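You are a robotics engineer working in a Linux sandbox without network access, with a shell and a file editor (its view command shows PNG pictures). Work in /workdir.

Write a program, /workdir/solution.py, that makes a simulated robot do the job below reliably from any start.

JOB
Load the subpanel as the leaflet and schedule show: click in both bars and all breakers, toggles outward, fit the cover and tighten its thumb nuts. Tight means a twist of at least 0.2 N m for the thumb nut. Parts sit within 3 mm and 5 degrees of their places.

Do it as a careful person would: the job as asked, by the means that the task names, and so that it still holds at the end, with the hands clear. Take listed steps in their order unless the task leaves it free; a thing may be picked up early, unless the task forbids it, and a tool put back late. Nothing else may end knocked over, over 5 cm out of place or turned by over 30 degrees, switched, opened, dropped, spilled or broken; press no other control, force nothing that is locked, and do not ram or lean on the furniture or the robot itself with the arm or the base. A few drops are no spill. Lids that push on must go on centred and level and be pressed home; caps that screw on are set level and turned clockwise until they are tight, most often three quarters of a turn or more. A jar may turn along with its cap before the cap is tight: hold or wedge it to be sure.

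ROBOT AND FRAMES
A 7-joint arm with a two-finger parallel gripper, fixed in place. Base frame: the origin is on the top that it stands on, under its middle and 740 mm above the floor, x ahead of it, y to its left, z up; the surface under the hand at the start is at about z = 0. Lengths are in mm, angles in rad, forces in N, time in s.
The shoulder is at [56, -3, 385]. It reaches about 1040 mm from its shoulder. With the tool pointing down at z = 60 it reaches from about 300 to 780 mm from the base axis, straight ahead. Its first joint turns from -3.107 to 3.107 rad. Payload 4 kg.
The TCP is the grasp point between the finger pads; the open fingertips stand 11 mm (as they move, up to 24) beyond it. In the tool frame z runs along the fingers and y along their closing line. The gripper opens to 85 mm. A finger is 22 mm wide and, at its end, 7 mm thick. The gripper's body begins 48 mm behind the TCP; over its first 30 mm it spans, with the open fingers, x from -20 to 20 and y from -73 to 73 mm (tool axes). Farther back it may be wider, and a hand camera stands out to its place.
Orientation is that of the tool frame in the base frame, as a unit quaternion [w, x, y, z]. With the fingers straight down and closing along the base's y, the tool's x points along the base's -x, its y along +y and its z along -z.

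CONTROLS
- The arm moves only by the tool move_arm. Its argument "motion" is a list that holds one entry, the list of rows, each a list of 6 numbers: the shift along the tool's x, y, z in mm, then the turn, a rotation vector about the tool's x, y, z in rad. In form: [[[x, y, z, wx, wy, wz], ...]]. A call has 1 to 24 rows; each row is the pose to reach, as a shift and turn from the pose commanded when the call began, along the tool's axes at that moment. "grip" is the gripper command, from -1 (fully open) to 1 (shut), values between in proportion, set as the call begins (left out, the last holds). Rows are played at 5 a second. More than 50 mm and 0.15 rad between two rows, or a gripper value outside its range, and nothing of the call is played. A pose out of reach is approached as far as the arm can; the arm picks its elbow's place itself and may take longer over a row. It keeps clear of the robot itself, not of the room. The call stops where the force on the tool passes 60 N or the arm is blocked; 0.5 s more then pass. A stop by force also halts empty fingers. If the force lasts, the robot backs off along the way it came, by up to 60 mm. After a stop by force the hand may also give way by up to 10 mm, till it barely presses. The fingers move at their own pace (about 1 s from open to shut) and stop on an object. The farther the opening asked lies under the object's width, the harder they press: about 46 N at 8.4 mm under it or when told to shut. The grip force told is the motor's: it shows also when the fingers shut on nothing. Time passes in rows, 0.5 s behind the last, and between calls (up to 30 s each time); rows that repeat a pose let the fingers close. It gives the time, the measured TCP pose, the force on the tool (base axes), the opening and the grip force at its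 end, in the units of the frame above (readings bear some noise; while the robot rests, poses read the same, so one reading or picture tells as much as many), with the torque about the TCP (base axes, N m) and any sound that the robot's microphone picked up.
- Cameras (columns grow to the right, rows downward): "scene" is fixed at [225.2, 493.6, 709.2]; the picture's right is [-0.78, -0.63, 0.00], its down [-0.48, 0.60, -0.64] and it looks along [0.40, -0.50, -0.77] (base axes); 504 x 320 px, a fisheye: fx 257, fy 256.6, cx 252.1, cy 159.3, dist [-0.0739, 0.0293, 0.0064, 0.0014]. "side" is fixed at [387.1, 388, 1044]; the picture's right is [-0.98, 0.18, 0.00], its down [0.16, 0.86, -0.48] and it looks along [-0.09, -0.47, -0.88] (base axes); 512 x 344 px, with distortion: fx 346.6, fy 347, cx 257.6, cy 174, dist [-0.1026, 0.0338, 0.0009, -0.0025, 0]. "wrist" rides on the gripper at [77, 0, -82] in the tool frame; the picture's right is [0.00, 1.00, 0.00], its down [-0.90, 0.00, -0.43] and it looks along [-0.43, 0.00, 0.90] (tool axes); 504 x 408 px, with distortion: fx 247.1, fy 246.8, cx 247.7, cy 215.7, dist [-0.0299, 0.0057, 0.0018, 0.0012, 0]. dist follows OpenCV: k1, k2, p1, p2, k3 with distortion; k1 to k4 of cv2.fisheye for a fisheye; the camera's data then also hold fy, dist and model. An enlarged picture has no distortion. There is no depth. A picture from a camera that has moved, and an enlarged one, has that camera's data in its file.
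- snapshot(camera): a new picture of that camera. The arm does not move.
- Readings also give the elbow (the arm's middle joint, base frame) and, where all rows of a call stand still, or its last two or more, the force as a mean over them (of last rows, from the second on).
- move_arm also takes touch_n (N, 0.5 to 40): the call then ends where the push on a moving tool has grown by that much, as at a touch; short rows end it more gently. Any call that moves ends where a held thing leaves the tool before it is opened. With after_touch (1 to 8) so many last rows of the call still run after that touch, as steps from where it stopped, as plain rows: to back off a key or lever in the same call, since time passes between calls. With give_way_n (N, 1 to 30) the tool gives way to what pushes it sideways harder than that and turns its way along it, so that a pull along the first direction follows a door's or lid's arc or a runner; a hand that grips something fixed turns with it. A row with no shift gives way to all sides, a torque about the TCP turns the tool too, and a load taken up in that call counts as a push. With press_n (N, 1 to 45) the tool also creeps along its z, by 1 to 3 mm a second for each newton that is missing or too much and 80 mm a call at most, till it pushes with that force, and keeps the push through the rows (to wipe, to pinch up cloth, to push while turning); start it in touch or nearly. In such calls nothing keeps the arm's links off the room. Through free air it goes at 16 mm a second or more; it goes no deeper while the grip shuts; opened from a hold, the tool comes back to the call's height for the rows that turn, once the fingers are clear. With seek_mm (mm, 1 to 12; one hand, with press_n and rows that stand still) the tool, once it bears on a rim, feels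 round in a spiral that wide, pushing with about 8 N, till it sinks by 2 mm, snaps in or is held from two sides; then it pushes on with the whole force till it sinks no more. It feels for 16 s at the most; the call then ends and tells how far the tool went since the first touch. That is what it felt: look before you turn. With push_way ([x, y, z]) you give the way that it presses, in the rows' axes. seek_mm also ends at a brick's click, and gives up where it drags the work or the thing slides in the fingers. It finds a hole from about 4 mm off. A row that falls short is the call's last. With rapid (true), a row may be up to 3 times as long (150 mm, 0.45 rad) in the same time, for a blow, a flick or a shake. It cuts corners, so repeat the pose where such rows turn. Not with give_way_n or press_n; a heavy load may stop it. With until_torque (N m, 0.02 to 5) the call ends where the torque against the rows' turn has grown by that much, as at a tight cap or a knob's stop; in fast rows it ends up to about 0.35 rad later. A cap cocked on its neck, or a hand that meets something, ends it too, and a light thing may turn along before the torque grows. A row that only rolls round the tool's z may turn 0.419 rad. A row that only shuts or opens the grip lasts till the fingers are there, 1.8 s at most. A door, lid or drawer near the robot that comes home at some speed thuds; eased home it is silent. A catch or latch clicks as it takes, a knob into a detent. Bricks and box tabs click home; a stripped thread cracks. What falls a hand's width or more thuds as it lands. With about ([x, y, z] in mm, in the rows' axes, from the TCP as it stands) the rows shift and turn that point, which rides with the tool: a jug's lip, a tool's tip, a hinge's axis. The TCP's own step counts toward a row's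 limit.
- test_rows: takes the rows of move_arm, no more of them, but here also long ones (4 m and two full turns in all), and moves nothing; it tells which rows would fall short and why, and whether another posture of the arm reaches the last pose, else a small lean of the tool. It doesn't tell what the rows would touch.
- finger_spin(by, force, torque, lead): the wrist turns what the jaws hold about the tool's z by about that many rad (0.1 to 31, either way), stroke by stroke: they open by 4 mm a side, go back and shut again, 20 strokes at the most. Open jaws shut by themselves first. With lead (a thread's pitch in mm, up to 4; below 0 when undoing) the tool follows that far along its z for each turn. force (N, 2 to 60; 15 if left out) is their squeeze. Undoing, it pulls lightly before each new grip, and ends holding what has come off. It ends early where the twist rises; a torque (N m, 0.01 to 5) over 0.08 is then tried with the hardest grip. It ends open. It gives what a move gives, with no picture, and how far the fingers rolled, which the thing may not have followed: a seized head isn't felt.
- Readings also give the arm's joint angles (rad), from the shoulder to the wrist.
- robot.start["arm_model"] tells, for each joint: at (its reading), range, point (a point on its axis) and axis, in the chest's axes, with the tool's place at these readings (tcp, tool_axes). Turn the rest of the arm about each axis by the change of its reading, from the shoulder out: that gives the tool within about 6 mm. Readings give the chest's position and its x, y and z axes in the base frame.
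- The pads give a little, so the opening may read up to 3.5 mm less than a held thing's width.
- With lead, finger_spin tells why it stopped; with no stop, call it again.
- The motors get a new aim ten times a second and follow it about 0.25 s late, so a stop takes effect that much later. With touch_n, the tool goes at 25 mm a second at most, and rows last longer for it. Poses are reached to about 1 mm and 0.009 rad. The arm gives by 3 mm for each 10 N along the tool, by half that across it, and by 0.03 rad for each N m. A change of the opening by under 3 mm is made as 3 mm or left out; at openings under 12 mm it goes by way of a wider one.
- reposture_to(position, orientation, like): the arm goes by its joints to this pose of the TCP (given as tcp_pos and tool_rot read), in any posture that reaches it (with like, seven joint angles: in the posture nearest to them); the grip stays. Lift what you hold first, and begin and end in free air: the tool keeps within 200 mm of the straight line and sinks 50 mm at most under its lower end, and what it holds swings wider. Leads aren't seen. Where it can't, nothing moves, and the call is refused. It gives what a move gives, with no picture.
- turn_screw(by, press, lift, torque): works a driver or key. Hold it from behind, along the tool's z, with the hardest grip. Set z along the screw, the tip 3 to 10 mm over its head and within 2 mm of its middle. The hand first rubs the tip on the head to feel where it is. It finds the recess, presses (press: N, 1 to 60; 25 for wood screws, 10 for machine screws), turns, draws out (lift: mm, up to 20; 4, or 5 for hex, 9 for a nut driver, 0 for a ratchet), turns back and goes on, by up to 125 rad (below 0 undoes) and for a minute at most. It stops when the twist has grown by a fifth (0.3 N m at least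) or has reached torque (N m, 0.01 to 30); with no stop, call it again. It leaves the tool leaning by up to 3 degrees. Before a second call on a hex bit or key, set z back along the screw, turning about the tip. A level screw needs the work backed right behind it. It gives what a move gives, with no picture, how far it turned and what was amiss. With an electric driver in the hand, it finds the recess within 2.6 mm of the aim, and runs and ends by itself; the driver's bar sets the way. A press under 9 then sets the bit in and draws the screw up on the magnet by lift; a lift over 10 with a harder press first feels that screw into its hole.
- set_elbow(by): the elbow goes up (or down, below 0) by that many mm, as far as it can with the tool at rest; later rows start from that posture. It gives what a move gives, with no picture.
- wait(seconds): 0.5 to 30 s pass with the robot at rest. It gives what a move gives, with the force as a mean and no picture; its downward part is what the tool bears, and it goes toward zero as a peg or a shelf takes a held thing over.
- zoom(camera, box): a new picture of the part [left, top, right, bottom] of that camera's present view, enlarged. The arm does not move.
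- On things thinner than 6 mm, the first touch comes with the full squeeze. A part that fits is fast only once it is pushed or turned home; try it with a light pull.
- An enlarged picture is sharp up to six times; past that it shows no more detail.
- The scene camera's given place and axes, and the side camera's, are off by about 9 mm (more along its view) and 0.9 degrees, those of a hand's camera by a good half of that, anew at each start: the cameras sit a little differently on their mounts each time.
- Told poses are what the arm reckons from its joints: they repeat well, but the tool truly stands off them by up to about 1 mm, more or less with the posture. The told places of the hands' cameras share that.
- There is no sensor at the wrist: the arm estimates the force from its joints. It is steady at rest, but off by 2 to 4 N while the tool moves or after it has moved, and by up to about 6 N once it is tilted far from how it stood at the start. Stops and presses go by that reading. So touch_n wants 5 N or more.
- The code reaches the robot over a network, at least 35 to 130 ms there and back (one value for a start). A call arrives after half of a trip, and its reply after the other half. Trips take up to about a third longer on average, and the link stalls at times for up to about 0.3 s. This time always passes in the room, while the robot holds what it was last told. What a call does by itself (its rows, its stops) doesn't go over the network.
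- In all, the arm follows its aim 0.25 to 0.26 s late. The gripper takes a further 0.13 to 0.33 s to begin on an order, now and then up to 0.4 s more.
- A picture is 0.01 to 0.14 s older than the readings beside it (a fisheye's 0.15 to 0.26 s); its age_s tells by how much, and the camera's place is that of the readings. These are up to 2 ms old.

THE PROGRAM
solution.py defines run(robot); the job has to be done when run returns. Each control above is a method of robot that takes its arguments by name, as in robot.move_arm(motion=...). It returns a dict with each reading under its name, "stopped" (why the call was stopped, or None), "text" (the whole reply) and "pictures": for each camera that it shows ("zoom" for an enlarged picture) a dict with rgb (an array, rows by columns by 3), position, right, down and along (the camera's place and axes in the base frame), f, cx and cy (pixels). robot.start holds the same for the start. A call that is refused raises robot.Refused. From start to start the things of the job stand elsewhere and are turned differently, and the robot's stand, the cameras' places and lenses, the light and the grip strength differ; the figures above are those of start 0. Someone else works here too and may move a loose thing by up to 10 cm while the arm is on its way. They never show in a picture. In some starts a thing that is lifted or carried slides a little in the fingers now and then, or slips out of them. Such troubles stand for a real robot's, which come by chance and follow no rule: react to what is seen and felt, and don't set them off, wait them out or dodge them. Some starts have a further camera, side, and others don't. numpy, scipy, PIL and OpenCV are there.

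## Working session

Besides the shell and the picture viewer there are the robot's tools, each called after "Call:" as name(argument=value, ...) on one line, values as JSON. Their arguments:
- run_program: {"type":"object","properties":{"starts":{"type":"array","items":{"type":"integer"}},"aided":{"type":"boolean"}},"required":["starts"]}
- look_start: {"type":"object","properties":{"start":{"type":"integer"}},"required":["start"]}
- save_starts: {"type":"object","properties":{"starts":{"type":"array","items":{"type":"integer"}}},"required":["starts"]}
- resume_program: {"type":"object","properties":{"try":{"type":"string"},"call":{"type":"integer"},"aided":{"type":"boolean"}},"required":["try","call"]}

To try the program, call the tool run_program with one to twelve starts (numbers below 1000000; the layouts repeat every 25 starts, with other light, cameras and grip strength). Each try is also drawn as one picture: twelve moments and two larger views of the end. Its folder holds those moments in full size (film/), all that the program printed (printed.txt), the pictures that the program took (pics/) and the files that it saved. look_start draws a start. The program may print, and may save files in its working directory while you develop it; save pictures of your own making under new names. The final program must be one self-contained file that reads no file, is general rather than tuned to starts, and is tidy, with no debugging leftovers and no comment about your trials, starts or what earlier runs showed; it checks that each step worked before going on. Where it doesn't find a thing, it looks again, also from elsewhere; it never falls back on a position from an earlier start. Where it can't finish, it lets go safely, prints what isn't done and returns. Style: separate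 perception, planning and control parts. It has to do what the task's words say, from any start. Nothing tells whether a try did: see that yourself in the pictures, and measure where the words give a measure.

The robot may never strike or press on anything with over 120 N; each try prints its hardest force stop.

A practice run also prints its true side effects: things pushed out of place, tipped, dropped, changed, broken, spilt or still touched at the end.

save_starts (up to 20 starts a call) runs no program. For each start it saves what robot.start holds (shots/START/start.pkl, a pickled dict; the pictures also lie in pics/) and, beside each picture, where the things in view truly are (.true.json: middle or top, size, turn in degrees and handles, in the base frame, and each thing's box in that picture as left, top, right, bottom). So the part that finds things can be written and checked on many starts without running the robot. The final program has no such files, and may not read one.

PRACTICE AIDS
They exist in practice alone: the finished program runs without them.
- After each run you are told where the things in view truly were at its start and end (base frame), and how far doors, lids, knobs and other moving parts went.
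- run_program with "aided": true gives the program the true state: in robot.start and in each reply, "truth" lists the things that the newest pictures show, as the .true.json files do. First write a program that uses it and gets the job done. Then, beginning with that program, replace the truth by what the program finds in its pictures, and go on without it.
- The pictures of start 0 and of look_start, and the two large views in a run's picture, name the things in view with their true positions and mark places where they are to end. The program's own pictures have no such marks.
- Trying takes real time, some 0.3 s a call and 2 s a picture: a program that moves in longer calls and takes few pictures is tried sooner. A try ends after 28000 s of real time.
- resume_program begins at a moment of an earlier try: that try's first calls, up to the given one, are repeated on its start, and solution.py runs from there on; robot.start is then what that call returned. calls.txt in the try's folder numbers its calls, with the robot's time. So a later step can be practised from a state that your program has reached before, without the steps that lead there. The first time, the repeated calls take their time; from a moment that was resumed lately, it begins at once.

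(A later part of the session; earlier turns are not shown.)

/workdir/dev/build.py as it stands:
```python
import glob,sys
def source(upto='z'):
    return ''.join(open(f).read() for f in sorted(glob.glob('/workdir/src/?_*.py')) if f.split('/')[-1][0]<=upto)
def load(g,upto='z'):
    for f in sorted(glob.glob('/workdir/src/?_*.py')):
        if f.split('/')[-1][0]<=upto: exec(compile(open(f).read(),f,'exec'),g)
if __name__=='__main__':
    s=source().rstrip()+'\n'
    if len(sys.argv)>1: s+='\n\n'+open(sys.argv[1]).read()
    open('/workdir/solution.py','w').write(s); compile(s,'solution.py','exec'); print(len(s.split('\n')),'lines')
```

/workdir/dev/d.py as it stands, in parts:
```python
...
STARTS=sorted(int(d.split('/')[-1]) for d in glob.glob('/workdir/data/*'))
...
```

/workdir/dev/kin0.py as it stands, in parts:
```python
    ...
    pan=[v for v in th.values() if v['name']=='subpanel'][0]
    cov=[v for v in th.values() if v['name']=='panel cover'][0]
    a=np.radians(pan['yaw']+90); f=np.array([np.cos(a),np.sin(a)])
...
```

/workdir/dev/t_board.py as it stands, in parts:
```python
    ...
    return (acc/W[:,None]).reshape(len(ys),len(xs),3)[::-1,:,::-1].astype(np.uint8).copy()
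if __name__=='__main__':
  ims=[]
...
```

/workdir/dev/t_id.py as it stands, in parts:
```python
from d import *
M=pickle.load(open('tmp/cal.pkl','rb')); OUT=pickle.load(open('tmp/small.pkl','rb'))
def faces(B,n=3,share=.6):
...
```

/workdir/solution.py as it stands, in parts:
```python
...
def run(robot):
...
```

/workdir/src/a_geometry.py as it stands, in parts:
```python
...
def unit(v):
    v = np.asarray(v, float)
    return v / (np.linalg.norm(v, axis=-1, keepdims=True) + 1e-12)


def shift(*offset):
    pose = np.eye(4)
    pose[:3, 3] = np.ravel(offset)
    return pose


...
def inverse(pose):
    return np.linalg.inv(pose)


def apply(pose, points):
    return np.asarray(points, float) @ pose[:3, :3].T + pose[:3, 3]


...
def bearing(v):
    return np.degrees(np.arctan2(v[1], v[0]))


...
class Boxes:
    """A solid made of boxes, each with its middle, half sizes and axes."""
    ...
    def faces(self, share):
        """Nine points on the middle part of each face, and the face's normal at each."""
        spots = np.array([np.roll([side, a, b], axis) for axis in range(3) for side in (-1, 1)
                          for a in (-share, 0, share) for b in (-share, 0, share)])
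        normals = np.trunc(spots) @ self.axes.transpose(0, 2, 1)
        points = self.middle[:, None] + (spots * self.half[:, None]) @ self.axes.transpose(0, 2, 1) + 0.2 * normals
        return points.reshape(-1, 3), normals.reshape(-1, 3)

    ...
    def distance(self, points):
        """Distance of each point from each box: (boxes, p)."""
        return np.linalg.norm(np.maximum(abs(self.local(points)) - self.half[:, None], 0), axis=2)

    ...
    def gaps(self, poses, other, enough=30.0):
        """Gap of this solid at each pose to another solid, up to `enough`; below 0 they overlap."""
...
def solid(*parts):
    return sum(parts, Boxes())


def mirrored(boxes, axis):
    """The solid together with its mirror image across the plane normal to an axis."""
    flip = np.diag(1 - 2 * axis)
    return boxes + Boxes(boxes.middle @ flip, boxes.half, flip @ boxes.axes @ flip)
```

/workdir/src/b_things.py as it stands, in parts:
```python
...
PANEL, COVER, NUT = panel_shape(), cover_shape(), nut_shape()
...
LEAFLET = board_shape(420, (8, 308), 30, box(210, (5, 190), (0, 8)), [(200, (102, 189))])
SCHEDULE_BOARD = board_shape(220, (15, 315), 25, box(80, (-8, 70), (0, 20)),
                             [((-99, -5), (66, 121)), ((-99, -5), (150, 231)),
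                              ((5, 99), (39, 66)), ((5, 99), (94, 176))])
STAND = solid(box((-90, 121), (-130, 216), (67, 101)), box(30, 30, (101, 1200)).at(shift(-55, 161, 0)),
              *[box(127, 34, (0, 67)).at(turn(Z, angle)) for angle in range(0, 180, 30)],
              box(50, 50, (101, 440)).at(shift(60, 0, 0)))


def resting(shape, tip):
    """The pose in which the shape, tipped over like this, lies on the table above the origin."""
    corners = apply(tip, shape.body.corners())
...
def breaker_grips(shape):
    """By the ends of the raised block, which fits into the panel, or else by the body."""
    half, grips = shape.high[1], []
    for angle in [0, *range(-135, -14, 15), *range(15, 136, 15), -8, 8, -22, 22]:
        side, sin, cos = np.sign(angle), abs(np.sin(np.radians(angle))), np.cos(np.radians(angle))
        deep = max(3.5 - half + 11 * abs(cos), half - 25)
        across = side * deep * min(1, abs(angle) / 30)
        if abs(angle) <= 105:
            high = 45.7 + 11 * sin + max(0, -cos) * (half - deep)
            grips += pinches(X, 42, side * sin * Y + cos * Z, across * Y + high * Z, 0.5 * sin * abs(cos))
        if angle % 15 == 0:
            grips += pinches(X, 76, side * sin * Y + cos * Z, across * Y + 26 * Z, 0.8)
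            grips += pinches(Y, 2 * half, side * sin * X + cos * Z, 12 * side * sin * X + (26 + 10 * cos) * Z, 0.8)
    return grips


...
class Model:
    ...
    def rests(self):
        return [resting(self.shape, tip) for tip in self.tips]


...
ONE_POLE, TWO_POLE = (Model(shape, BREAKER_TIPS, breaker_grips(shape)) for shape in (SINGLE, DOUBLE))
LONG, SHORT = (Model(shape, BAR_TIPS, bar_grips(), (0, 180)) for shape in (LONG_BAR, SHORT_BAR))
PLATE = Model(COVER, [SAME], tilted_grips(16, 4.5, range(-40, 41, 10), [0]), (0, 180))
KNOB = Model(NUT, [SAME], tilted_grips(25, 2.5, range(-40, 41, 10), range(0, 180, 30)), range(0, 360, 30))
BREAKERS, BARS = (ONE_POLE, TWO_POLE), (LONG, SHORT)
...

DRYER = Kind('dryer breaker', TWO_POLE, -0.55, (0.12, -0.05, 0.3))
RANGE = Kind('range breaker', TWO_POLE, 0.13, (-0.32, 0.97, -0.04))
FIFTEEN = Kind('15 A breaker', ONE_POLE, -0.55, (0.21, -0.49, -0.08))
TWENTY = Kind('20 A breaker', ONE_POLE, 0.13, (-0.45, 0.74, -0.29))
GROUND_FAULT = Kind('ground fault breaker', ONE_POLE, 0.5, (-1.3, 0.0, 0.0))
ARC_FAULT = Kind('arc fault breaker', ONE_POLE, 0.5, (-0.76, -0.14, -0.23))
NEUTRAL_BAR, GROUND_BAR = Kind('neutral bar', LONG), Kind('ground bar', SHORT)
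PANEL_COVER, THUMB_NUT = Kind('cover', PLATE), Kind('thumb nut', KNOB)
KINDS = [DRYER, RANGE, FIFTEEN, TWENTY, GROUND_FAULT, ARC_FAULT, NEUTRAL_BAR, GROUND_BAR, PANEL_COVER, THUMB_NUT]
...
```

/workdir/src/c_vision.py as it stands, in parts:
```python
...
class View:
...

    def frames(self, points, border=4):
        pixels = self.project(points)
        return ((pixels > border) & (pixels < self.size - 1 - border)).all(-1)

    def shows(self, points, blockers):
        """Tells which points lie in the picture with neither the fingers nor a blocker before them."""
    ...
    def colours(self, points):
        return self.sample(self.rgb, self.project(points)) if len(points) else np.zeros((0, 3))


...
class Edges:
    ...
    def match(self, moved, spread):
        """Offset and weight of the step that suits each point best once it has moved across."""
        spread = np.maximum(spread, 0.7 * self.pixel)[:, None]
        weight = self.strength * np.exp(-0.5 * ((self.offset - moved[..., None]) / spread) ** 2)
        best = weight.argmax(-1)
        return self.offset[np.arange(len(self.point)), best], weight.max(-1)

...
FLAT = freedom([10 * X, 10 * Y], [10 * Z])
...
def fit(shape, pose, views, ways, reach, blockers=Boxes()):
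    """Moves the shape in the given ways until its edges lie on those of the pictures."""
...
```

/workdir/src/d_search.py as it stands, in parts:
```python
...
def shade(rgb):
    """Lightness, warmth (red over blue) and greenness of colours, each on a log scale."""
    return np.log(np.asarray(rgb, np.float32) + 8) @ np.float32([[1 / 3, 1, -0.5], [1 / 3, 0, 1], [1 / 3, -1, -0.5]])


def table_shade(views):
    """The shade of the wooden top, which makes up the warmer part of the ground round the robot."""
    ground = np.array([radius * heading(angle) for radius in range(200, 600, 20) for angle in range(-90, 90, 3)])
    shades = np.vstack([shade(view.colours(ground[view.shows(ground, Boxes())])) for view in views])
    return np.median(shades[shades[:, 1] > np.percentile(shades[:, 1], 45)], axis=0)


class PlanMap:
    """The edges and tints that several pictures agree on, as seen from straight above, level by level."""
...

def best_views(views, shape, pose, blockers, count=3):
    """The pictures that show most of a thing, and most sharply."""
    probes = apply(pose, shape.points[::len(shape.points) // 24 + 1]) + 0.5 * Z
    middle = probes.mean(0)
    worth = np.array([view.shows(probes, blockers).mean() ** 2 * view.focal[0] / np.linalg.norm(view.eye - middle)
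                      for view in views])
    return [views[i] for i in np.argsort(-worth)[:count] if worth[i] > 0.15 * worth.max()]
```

```bash
cd /workdir && sed -i 's/high = 45.7 + 11 \* sin + max(0, -cos) \* (half - deep)/high = 45.7 + 11 * sin + 1.3 * max(0, -cos) * (half - deep)/' src/b_things.py && python - <<'E'
p='/workdir/src/d_search.py'; s=open(p).read()
i=s.index("def best_views(")
s=s[:i]+'''def shown_share(view, shape, pose, blockers):
    return view.shows(apply(pose, shape.points[::len(shape.points) // 30 + 1]) + 0.5 * Z, blockers).mean()


def best_views(views, shape, pose, blockers, count=3):
    """The pictures that show most of a thing, and most sharply."""
    worth = np.array([shown_share(view, shape, pose, blockers) ** 2 / view.grain(pose[:3, 3]) for view in views])
    return [views[i] for i in np.argsort(-worth)[:count] if worth[i] > 0.15 * worth.max()]


def face_shades(boxes, share, solids, views, steepest=-0.5):
    """The shades that pictures show on the faces of some boxes; `steepest` leaves out upright faces."""
    points, normals = boxes.faces(share)
    shades = [np.zeros((0, 3))]
    for view in views:
        facing = points[((unit(view.eye - points) * normals).sum(1) > 0.35) & (normals[:, 2] > steepest)]
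        shades.append(shade(view.colours(facing[view.shows(facing, solids)])))
    return np.vstack(shades)


def breaker_misfits(model, pose, views, blockers, table):
    """How badly the colours of body and toggle suit each kind of breaker of this width."""
    boxes = model.shape.body.at(pose)
    body = face_shades(boxes[1:3], 0.6, boxes + blockers, views, steepest=0.5)
    toggle = face_shades(boxes[3:], 0.45, boxes + blockers, views)
    misfits = {}
    for kind in (kind for kind in KINDS if kind.model is model):
        misfits[kind] = abs(np.median(body[:, 0]) - table[0] - kind.lightness) if len(body) else 0.5
        if len(body) and len(toggle):
            seen, due = np.array([np.median(toggle, 0) - np.median(body, 0), kind.toggle]) * [0.4, 1, 2]
            misfits[kind] += np.linalg.norm(seen - due * np.clip(seen @ due / (due @ due), 0.6, 1.6))
        else:
            misfits[kind] += 0.25
    return misfits


def screw_evidence(shape, pose, views, blockers):
    """Above 0 where the pictures show screws on the bar's top or a plain bottom, below 0 for the opposite."""
    along = np.arange(5 - shape.high[1], shape.high[1] - 5, 0.5).reshape(-1, 20)
    evidence = 0.0
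    for view, (height, sign) in itertools.product(views, ((17.6, 1), (-0.2, -1))):
        points = apply(pose, along[..., None] * Y + height * Z)
        slant = sign * unit(view.eye - points[:, 10]) @ pose[:3, 2]
        usable = (slant > 0.3) & (view.grain(points[0, 0]) < 2.2 * slant)
        usable &= view.shows(points[:, 0], blockers) & view.shows(points[:, -1], blockers)
        if usable.sum() >= 3:
            profile = shade(view.colours(points[usable])).mean(0)
            ripple = np.linalg.norm(np.fft.rfft(profile, axis=0)[1:4]) / 10
            evidence += sign * np.clip(np.log(ripple / 0.025), -1, 1)
    return evidence


@dataclass(eq=False)
class Part:
    model: Model
    pose: np.ndarray
    score: float = 0.0
    misfits: dict = field(default_factory=dict)

    @property
    def kind(self):
        return min(self.misfits, key=self.misfits.get)

    @property
    def middle(self):
        return apply(self.pose, self.model.shape.middle)

    @property
    def body(self):
        return self.model.shape.body.at(self.pose)


def judge(model, guess, views, blockers, table, ways=FLAT, reach=5.0):
    """Fits a part near the guess and scores it by its edges and its colours."""
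    shape = model.shape
    views = best_views(views, shape, guess, blockers)
    found = fit(shape, guess, views, ways, reach, blockers)
    part = Part(model, found.pose, misfits={kind: 0.0 for kind in KINDS if kind.model is model})
    warmth = face_shades(part.body[:3] if model in BREAKERS else part.body, 0.7, part.body + blockers, views)[:, 1]
    if found.score > 0.2 and len(warmth):
        tinted = (warmth - table[1]) * (1 if len(shape.warm) else -1) > 0.08
        part.score = found.score * min(1, found.seen / 0.2) * min(1, 0.25 + tinted.mean())
    if part.score and model in BREAKERS:
        part.misfits = breaker_misfits(model, part.pose, views, blockers, table)
        part.score -= 0.25 * min(part.misfits[part.kind], 0.8)
    if part.score and model in BARS:
        part.score += 0.1 * np.clip(screw_evidence(shape, part.pose, views, blockers), -2, 1)
    return part


class Scene:
    """What is known of the worktop: the panel, the boards behind it, and the parts."""
    FAMILIES = ((PLATE,), BREAKERS, (LONG,), (SHORT,), (KNOB,))

    def __init__(self, table):
        self.table = table
        self.panel, self.boards = None, {}
        self.loose, self.fitted = [], []

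    def fixtures(self):
        return solid(STAND, *(shape.body.at(pose) for shape, pose in self.boards.items()))

    def solids(self, without=None, with_panel=True):
        parts = [part.body for part in self.loose + self.fitted if part is not without]
        return solid(self.fixtures(), *parts, *([PANEL.body.at(self.panel)] if with_panel else []))

    def panel_guesses(self, views):
        return [found.pose for found in PlanMap(views, self.table, *REACH, 5.0).match(PANEL, SAME, 3)]

    def find_boards(self, views):
        """Looks for the leaflet and the schedule, which face the panel's front more or less."""
        yaw = bearing(self.panel[:3, 0])
        self.boards = {}
        for shape in (LEAFLET, SCHEDULE_BOARD):
            blockers = self.fixtures() + PANEL_HULL.at(self.panel)
            guesses = PlanMap(views, self.table, *REACH, 5.0, blockers).match(shape, SAME, 10, (yaw - 25, yaw + 25))
            fits = [(guess.score, fit(shape, guess.pose, best_views(views, shape, guess.pose, blockers), FLAT, 30, blockers))
                    for guess in guesses if shape.body.gaps(guess.pose, blockers)[0] > -15]
            score, pose = max(((vote + found.score, found.pose) for vote, found in fits), key=lambda pair: pair[0],
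                              default=(0, None))
            if score > 0.8:
                self.boards[shape] = pose

    def track(self, views):
        """Refits the loose parts in view; drops and returns those that are no longer there."""
        gone = []
        for part in self.loose:
            blockers = self.solids(without=part)
            if max(shown_share(view, part.model.shape, part.pose, blockers) for view in views) > 0.75:
                now = judge(part.model, part.pose, views, blockers, self.table)
                if now.score > LIKELY:
                    part.pose, part.score, part.misfits = now.pose, now.score, now.misfits
                elif now.score < UNLIKELY:
                    gone.append(part)
        self.loose = [part for part in self.loose if part not in gone]
        return gone

    def search(self, views, low, high, models, cell=3.0, count=20):
        """Adds the parts of these models that the pictures show in a region, or corrects them."""
        fixed = self.fixtures() + PANEL_HULL.at(self.panel)
        plan = PlanMap(views, self.table, low, high, cell, fixed)
        for family in (family for family in self.FAMILIES if set(family) & set(models)):
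            known = [part for part in self.loose if part.model in family]
            others = solid(fixed, *(part.body for part in self.loose if part not in known))
            guesses = [(model, found.pose) for model in family for rest in model.rests
                       for found in plan.match(model.shape, rest, count if family is BREAKERS else count // 4 + 1)
                       if model.shape.body.gaps(found.pose, fixed)[0] > -6]
            rivals = []
            for model, pose in guesses:
                middle = apply(pose, model.shape.middle)
                beside = [part.body for part in known if part.body.distance(middle[None]).min() > 10]
                rivals.append(judge(model, pose, views, solid(others, *beside), self.table))
            for part in sorted(rivals, key=lambda rival: -rival.score):
                if part.score > LIKELY and part.body.gaps(SAME, fixed)[0] > -3:
                    self.admit(part)

    def admit(self, part):
        """Takes a sighting in, unless it overlaps a part that is better founded."""
        def merit(sighting):
            return sighting.score * (0.6 if sighting.model in BARS else 1)

        clashes = [other for other in self.loose if part.body.gaps(SAME, other.body)[0] < -4]
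        if all(merit(part) > merit(other) for other in clashes):
            self.loose = [other for other in self.loose if other not in clashes] + [part]


LIKELY, UNLIKELY = 0.33, 0.2
REACH = (-450, -950), (950, 950)
PANEL_HULL = box(144.8, 124.8, (0, 65.6))


'''
open(p,'w').write(s)
p='/workdir/src/c_vision.py'; s=open(p).read()
s=s.replace('''    def frames(self, points, border=4):''','''    def grain(self, point):
        """The size of a pixel there, in mm."""
        return np.linalg.norm(point - self.eye) / self.focal[0]

    def frames(self, points, border=4):''')
open(p,'w').write(s)
E
cat > dev/t_scene.py <<'E'
from d import *
M=pickle.load(open('tmp/cal.pkl','rb'))
NAMES={'dryer breaker':DRYER,'range breaker':RANGE,'fifteen amp breaker':FIFTEEN,'twenty amp breaker':TWENTY,'ground fault breaker':GROUND_FAULT,'arc fault breaker':ARC_FAULT,'neutral bar':NEUTRAL_BAR,'ground bar':GROUND_BAR,'panel cover':PANEL_COVER}
def report(sc,tr):
    out=[];left=list(sc.loose); lo=9
    for t in tr:
        if t['name'] not in NAMES: continue
        p=min(sc.loose,key=lambda p:np.linalg.norm(p.middle[:2]-t['centre'][:2])); e=np.linalg.norm(p.middle-t['centre'])
        if e>30: out.append(f"MISS {t['name']} {t['centre']}"); continue
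        if p in left: left.remove(p)
        lo=min(lo,p.score)
        if p.kind is not NAMES[t['name']] or e>4 or (abs(p.pose[2,2])<.5)!=(t['tilt']>45): out.append(f"BAD {t['name']} as {p.kind.name} e={e:.0f} s={p.score:.2f} up={p.pose[2,:3].round()}")
    print('   lo',round(lo,2),*out,'| extra',*[f"{p.kind.name[:6]}:{p.score:.2f}@{apply(inverse(sc.panel),p.middle)[:2].round()}" for p in left])
if __name__=='__main__':
  for s in (list(map(int,sys.argv[1:])) or STARTS):
    m,T=M[s]; V=views(s,'r?',m)+views(s,'p?',m); t0=time.time(); sc=Scene(table_shade(V[:7])); sc.panel=T; sc.find_boards(V); t1=time.time()
    sc.search(V,*REACH,[PLATE],6.,4); sc.search(V,*REACH,[ONE_POLE,LONG,SHORT,KNOB]); t2=time.time(); g=sc.track(V)
    print(s,len(sc.boards),round(t1-t0,1),round(t2-t1,1),round(time.time()-t2,1),'gone',len(g)); report(sc,truth_things(s))
E
python dev/t_scene.py
```

```text
0 2 4.2 16.3 0.6 gone 0
   lo 0.48 BAD ground fault breaker as 20 A breaker e=1 s=0.48 up=[0. 0. 1.] | extra neutra:0.62@[347. -70.] neutra:0.34@[-640. -257.] ground:0.33@[263. 195.] thumb :0.79@[439. 140.] thumb :0.77@[ 70. 165.] thumb :0.42@[461. -57.]
1 2 4.1 15.4 0.5 gone 0
   lo 0.45 | extra neutra:0.60@[375. -99.] ground:0.34@[-288.  258.] thumb :0.77@[286. 281.] thumb :0.71@[382. 152.]
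2 2 4.0 15.5 0.4 gone 0
   lo 0.33 BAD neutral bar as neutral bar e=2 s=0.56 up=[0. 0. 1.] MISS ground bar [655.0, -95.0, 7.0] MISS twenty amp breaker [197.0, 616.0, 12.0] | extra neutra:0.45@[358. -48.] thumb :0.48@[134. 167.] thumb :0.46@[280. 241.] thumb :0.33@[231. 327.]
3 2 3.8 15.6 0.4 gone 0
   lo 0.41 MISS ground bar [619.0, -334.0, 7.0] BAD ground fault breaker as 20 A breaker e=2 s=0.41 up=[0. 0. 1.] MISS range breaker [384.0, 513.0, 34.0] | extra cover:0.41@[392. -25.] neutra:0.47@[297. -24.] neutra:0.37@[  56. -134.] thumb :0.73@[367. 203.] thumb :0.69@[-47. 173.] thumb :0.36@[388. 306.]
4 2 4.2 15.6 0.4 gone 0
   lo 0.47 MISS ground bar [526.0, -211.0, 7.0] MISS dryer breaker [209.0, 709.0, 25.0] MISS fifteen amp breaker [316.0, 578.0, 12.0] MISS range breaker [494.0, 778.0, 25.0] | extra ground:0.36@[476.  59.] thumb :0.74@[252. 324.] thumb :0.55@[479. 189.] thumb :0.47@[394. 361.] thumb :0.35@[444.  50.]
5 2 3.8 14.8 0.5 gone 0
   lo 0.43 | extra cover:0.44@[ 261. -104.] neutra:0.41@[-620. -224.] ground:0.38@[447. -60.] thumb :0.75@[404. 280.] thumb :0.74@[396. 139.]
6 2 3.9 16.2 0.5 gone 0
   lo 0.37 BAD neutral bar as neutral bar e=4 s=0.62 up=[0. 0. 1.] MISS ground bar [460.0, -354.0, 7.0] | extra cover:0.38@[407. -38.] neutra:0.56@[310. -34.] neutra:0.35@[336. -57.] neutra:0.36@[216. 377.] ground:0.37@[414.  49.] thumb :0.59@[378. 184.] thumb :0.55@[390. 250.] thumb :0.36@[466. 188.]
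7 2 4.1 15.3 0.5 gone 0
   lo 0.37 BAD neutral bar as neutral bar e=3 s=0.60 up=[0. 0. 1.] MISS range breaker [443.0, 671.0, 25.0] BAD arc fault breaker as ground fault breaker e=1 s=0.39 up=[0. 0. 1.] | extra neutra:0.78@[-328.  391.] neutra:0.43@[363. -51.] ground:0.35@[432.  32.] thumb :0.66@[362. 144.] thumb :0.59@[483. 140.]
8 2 3.7 14.9 0.4 gone 0
   lo 0.43 MISS fifteen amp breaker [240.0, 633.0, 12.0] | extra neutra:0.36@[-620. -224.] thumb :0.79@[321. 369.] thumb :0.73@[288. 127.]
11 2 3.7 14.9 0.5 gone 0
   lo 0.37 BAD neutral bar as neutral bar e=2 s=0.65 up=[0. 0. 1.] BAD arc fault breaker as ground fault breaker e=0 s=0.37 up=[0. 0. 1.] | extra neutra:0.34@[367. -94.] thumb :0.60@[482. 116.] thumb :0.58@[417. 207.]
13 2 3.7 15.0 0.5 gone 0
   lo 0.36 BAD twenty amp breaker as 15 A breaker e=1 s=0.36 up=[0. 0. 1.] | extra neutra:0.59@[484.  37.] thumb :0.74@[263. 222.] thumb :0.68@[107. 180.] thumb :0.34@[436.  46.]
15 1 4.0 15.2 0.5 gone 0
   lo 0.44 MISS fifteen amp breaker [703.0, 106.0, 12.0] | extra neutra:0.71@[-287.  437.] neutra:0.40@[364. -11.] ground:0.38@[-312.  295.] thumb :0.64@[ 72. 195.] thumb :0.62@[183. 170.]
18 1 3.5 14.8 0.5 gone 0
   lo 0.36 MISS range breaker [330.0, 793.0, 25.0] | extra cover:0.40@[411. -40.] neutra:0.58@[477.   6.] ground:0.39@[-389.  263.] ground:0.38@[442.  42.] thumb :0.62@[384. 188.] thumb :0.60@[319. 257.]
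20 2 3.9 15.6 0.5 gone 0
   lo 0.34 BAD ground bar as ground bar e=2 s=0.58 up=[0. 0. 1.] MISS range breaker [370.0, 553.0, 34.0] | extra neutra:0.43@[465.  77.] neutra:0.38@[358.   1.] thumb :0.70@[270. 371.] thumb :0.50@[294. 201.]
22 2 4.2 16.1 0.5 gone 0
   lo 0.42 BAD neutral bar as neutral bar e=8 s=0.69 up=[-0.  0. -1.] MISS fifteen amp breaker [372.0, 424.0, 12.0] | extra ground:0.36@[441.  59.] thumb :0.70@[384. 209.] thumb :0.63@[-147.  186.]
```

```bash
cd /workdir && python - <<'E'
p='/workdir/src/d_search.py'; s=open(p).read()
i=s.index("    def search(self, views, low, high, models"); j=s.index("    def admit(self, part):")
s=s[:i]+'''    def search(self, views, low, high, models):
        """Adds the parts of these models that the pictures show in a region, or corrects them."""
        for family in (family for family in self.FAMILIES if set(family) & set(models)):
            known = [part for part in self.loose if part.model in family]
            fixed = solid(self.fixtures(), PANEL_HULL.at(self.panel),
                          *(part.hull for part in self.loose if part.model is PLATE and part not in known))
            others = solid(fixed, *(part.body for part in self.loose if part not in known))
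            plan = PlanMap(views, self.table, low, high, 5.0 if PLATE in family else 3.0, others)
            guesses = [Part(model, found.pose, found.score) for model in family for rest in model.rests
                       for found in plan.match(model.shape, rest, 20 if family is BREAKERS else 5)]
            rivals = []
            for guess in leading([guess for guess in guesses if guess.body.gaps(SAME, fixed)[0] > -7]):
                beside = [part.body for part in known if part.body.distance(guess.middle[None]).min() > 10]
                rivals.append(judge(guess.model, guess.pose, views, solid(others, *beside), self.table))
            for part in sorted(rivals, key=lambda rival: -rival.score):
                if part.score > LIKELY and part.body.gaps(SAME, fixed)[0] > -3:
                    self.admit(part)

'''+s[j:]
s=s.replace("if part.body.gaps(SAME, other.body)[0] < -4]","if part.hull.gaps(SAME, other.hull)[0] < -4]")
s=s.replace('''        return self.model.shape.body.at(self.pose)

''','''        return self.model.shape.body.at(self.pose)

    @property
    def hull(self):
        """The body, with the cover counted as one block."""
        return box(145, 125, (0, 18)).at(self.pose) if self.model is PLATE else self.body


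def leading(guesses):
    """The guesses that are promising and not far behind a rival at the same spot."""
    middles, scores = np.array([guess.middle[:2] for guess in guesses]), np.array([guess.score for guess in guesses])
    return [guess for guess, middle in zip(guesses, middles)
            if guess.score > max(0.3, scores[np.linalg.norm(middles - middle, axis=1) < 25].max() - 0.12)]

''')
s=s.replace('''        return solid(STAND, *(shape.body.at(pose) for shape, pose in self.boards.items()))''','''        return solid(STAND, FENCE.at(self.panel), *(shape.body.at(pose) for shape, pose in self.boards.items()))''')
s=s.replace('''PANEL_HULL = box(144.8, 124.8, (0, 65.6))
''','')
open(p,'w').write(s)
p='/workdir/src/b_things.py'; s=open(p).read()
s=s.replace('''              box(50, 50, (101, 440)).at(shift(60, 0, 0)))
''','''              box(50, 50, (101, 440)).at(shift(60, 0, 0)))
PANEL_HULL = box(144.8, 124.8, (0, 65.6))
# The work keeps within this far of the panel, which stands in the middle of the worktop.
FENCE = mirrored(box((670, 2000), 2000, (0, 1200)), X) + box(670, (540, 2000), (0, 1200))
''')
open(p,'w').write(s)
E
python dev/t_scene.py
```

```text
Traceback (most recent call last):
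  File "/workdir/dev/t_scene.py", line 17, in <module>
    sc.search(V,*REACH,[PLATE],6.,4); sc.search(V,*REACH,[ONE_POLE,LONG,SHORT,KNOB]); t2=time.time(); g=sc.track(V)
    ~~~~~~~~~^^^^^^^^^^^^^^^^^^^^^^^
TypeError: Scene.search() takes 5 positional arguments but 7 were given
```

```bash
cd /workdir && sed -i 's/sc.search(V,\*REACH,\[PLATE\],6.,4); sc.search(V,\*REACH,\[ONE_POLE,LONG,SHORT,KNOB\])/sc.search(V,*REACH,[PLATE,ONE_POLE,LONG,SHORT,KNOB])/' dev/t_scene.py && python dev/t_scene.py
```

```text
0 2 3.7 16.0 0.6 gone 0
   lo 0.48 BAD ground fault breaker as 20 A breaker e=1 s=0.48 up=[0. 0. 1.] | extra neutra:0.36@[-639. -226.] ground:0.33@[263. 195.] ground:0.59@[-461. -981.] thumb :0.79@[439. 140.] thumb :0.77@[ 70. 165.]
1 2 3.8 16.8 0.5 gone 0
   lo 0.35 BAD ground bar as thumb nut e=19 s=0.35 up=[0. 0. 1.] | extra ground:0.34@[-288.  258.] thumb :0.77@[286. 281.] thumb :0.71@[382. 152.] thumb :0.37@[344. 381.]
2 2 3.9 16.1 0.4 gone 0
   lo 0.33 BAD neutral bar as neutral bar e=2 s=0.56 up=[0. 0. 1.] MISS ground bar [655.0, -95.0, 7.0] MISS twenty amp breaker [197.0, 616.0, 12.0] | extra thumb :0.48@[134. 167.] thumb :0.46@[280. 241.] thumb :0.33@[231. 327.]
3 2 3.8 16.2 0.5 gone 0
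   lo 0.36 BAD ground bar as thumb nut e=27 s=0.36 up=[0. 0. 1.] BAD ground fault breaker as 20 A breaker e=2 s=0.41 up=[0. 0. 1.] MISS range breaker [384.0, 513.0, 34.0] | extra neutra:0.37@[  56. -134.] thumb :0.73@[367. 203.] thumb :0.69@[-47. 173.] thumb :0.36@[388. 306.]
4 1 3.9 16.7 0.4 gone 0
   lo 0.36 BAD ground bar as thumb nut e=30 s=0.36 up=[0. 0. 1.] MISS dryer breaker [209.0, 709.0, 25.0] MISS fifteen amp breaker [316.0, 578.0, 12.0] MISS range breaker [494.0, 778.0, 25.0] | extra ground:0.45@[-330.  252.] thumb :0.74@[252. 324.] thumb :0.47@[394. 361.] thumb :0.46@[479. 189.]
5 2 3.8 16.6 0.5 gone 0
   lo 0.43 | extra neutra:0.41@[-620. -224.] thumb :0.75@[404. 280.] thumb :0.74@[396. 139.]
6 2 3.5 16.8 0.5 gone 0
   lo 0.37 MISS ground bar [460.0, -354.0, 7.0] | extra neutra:0.36@[216. 377.] thumb :0.59@[378. 184.] thumb :0.55@[390. 250.] thumb :0.37@[466. 188.]
7 2 3.6 16.1 0.4 gone 0
   lo 0.37 BAD neutral bar as neutral bar e=3 s=0.60 up=[0. 0. 1.] MISS range breaker [443.0, 671.0, 25.0] BAD arc fault breaker as ground fault breaker e=1 s=0.39 up=[0. 0. 1.] | extra neutra:0.78@[-328.  391.] thumb :0.66@[362. 144.] thumb :0.59@[483. 140.]
8 2 3.7 15.6 0.4 gone 0
   lo 0.43 MISS fifteen amp breaker [240.0, 633.0, 12.0] | extra neutra:0.36@[-620. -224.] thumb :0.79@[321. 369.] thumb :0.73@[288. 127.]
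11 2 3.6 15.6 0.4 gone 0
   lo 0.37 BAD neutral bar as neutral bar e=2 s=0.65 up=[0. 0. 1.] BAD arc fault breaker as ground fault breaker e=0 s=0.37 up=[0. 0. 1.] | extra thumb :0.60@[482. 116.] thumb :0.58@[417. 207.]
13 2 3.5 16.7 0.5 gone 0
   lo 0.36 BAD twenty amp breaker as 15 A breaker e=1 s=0.36 up=[0. 0. 1.] | extra thumb :0.74@[263. 222.] thumb :0.68@[107. 180.]
15 1 3.6 15.2 0.5 gone 0
   lo 0.44 MISS fifteen amp breaker [703.0, 106.0, 12.0] | extra neutra:0.71@[-287.  437.] ground:0.38@[-312.  295.] thumb :0.64@[ 72. 195.] thumb :0.62@[183. 170.]
18 1 3.5 15.2 0.4 gone 0
   lo 0.36 MISS range breaker [330.0, 793.0, 25.0] | extra ground:0.39@[-322.  264.] thumb :0.62@[384. 188.] thumb :0.60@[319. 257.]
20 2 3.4 15.6 0.4 gone 0
   lo 0.34 BAD ground bar as ground bar e=2 s=0.58 up=[0. 0. 1.] MISS range breaker [370.0, 553.0, 34.0] | extra thumb :0.70@[270. 371.] thumb :0.50@[294. 201.]
22 2 3.7 16.9 0.5 gone 0
   lo 0.42 BAD neutral bar as neutral bar e=8 s=0.69 up=[-0.  0. -1.] MISS fifteen amp breaker [372.0, 424.0, 12.0] | extra ground:0.38@[-399. -701.] thumb :0.70@[384. 209.] thumb :0.63@[-147.  186.]
```

```bash
cd /workdir && cat > dev/t1.py <<'E'
from d import *
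import cProfile,pstats
M=pickle.load(open('tmp/cal.pkl','rb')); s=3
m,T=M[s]; V=views(s,'r?',m)+views(s,'p?',m); sc=Scene(table_shade(V[:7])); sc.panel=T; sc.find_boards(V)
cProfile.run("sc.search(V,*REACH,[PLATE,ONE_POLE,LONG,SHORT,KNOB])",'tmp/prof'); pstats.Stats('tmp/prof').sort_stats('cumtime').print_stats(14)
for s,c,mod in((3,[619,-334,7],SHORT),(3,[384,513,34],TWO_POLE),(8,[240,633,12],ONE_POLE),(22,[372,424,12],ONE_POLE),(4,[316,578,12],ONE_POLE),(20,[370,553,34],TWO_POLE),(6,[460,-354,7],SHORT)):
    m,T=M[s]; V=views(s,'r?',m)+views(s,'p?',m); tab=table_shade(V[:7]); c=np.array(c); pm=PlanMap(V,tab,c-30,c+30,3.); pm=PlanMap(V,tab,c-100,c+100,3.); print(s,c)
    for r in mod.rests[:3]:
        for f in pm.match(mod.shape,r,3):
            if np.linalg.norm(apply(f.pose,mod.shape.middle)-c)<15:
                p=judge(mod,f.pose,V,Boxes(),tab); W=best_views(V,mod.shape,f.pose,Boxes()); g=fit(mod.shape,f.pose,W,FLAT,5); print('  ',r[2,:3].round(),round(f.score,2),round(g.score,2),round(g.seen,2),round(p.score,2),[round(float(x),2) for x in p.misfits.values()],screw_evidence(mod.shape,p.pose,W,Boxes()) if mod in BARS else '')
E
python dev/t1.py | cut -c1-150
```

```text
Mon Dec 28 12:12:03 2026    tmp/prof

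         2470782 function calls (2455298 primitive calls) in 17.681 seconds

   Ordered by: cumulative time
   List reduced from 307 to 14 due to restriction <14>

   ncalls  tottime  percall  cumtime  percall filename:lineno(function)
        1    0.000    0.000   17.687   17.687 {built-in method builtins.exec}
        1    0.001    0.001   17.687   17.687 <string>:1(<module>)
        1    0.011    0.011   17.686   17.686 /workdir/src/d_search.py:265(search)
       22    6.678    0.304   13.579    0.617 /workdir/src/d_search.py:60(match)
     3520    0.183    0.000    6.251    0.002 /workdir/src/d_search.py:47(level)
      209    0.255    0.001    6.024    0.029 /workdir/src/d_search.py:28(layer)
     4878    0.927    0.000    5.242    0.001 /workdir/src/a_geometry.py:136(pierced)
     4504    0.032    0.000    4.917    0.001 /workdir/src/a_geometry.py:145(hide)
    75941    4.662    0.000    4.662    0.000 {method 'reduce' of 'numpy.ufunc' objects}
      161    0.004    0.000    4.014    0.025 /workdir/src/d_search.py:200(judge)
      161    0.015    0.000    3.222    0.020 /workdir/src/c_vision.py:169(fit)
    18490    0.010    0.000    2.301    0.000 {method 'max' of 'numpy.ndarray' objects}
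     1257    0.354    0.000    2.144    0.002 /workdir/src/c_vision.py:90(find_edges)


3 [ 619 -334    7]
   [0. 0. 1.] 0.68 0.48 2.25 0.48 [0.0] 0.0
   [-1.  0.  0.] 0.74 0.68 2.25 0.68 [0.0] 0.0
3 [384 513  34]
   [0. 0. 1.] 0.51 0.5 1.53 0.41 [1.57, 0.37] 
   [0. 1. 0.] 0.37 0.23 1.68 0.02 [0.77, 0.77] 
   [ 0. -1.  0.] 0.34 0.24 1.55 0.02 [0.8, 0.75] 
8 [240 633  12]
   [0. 1. 0.] 0.51 0.51 1.66 0.31 [0.81, 1.34, 1.79, 1.85] 
   [ 0. -1.  0.] 0.52 0.53 1.66 0.49 [0.17, 1.81, 1.88, 1.72] 
22 [372 424  12]
   [0. 1. 0.] 0.47 0.38 1.67 0.27 [0.46, 1.28, 1.38, 1.47] 
   [ 0. -1.  0.] 0.47 0.41 1.66 0.3 [0.44, 1.32, 1.46, 1.51] 
4 [316 578  12]
   [0. 1. 0.] 0.49 0.48 1.65 0.28 [0.88, 1.27, 1.72, 1.84] 
   [ 0. -1.  0.] 0.49 0.21 1.63 -0.0 [0.8, 1.29, 1.67, 1.78] 
   [ 0. -1.  0.] 0.4 0.16 1.73 0.0 [0.0, 0.0, 0.0, 0.0] 
   [ 0. -1.  0.] 0.37 0.15 1.63 0.0 [0.0, 0.0, 0.0, 0.0] 
20 [370 553  34]
   [0. 0. 1.] 0.45 0.37 1.6 0.17 [0.85, 1.31] 
   [0. 0. 1.] 0.41 0.32 1.6 0.21 [1.46, 0.33] 
6 [ 460 -354    7]
   [0. 0. 1.] 0.56 0.39 2.15 0.49 [0.0] 0.9916699
   [-1.  0.  0.] 0.67 0.49 1.84 0.49 [0.0] 0.0
   [-1.  0.  0.] 0.52 0.4 1.84 0.4 [0.0] 0.0
```

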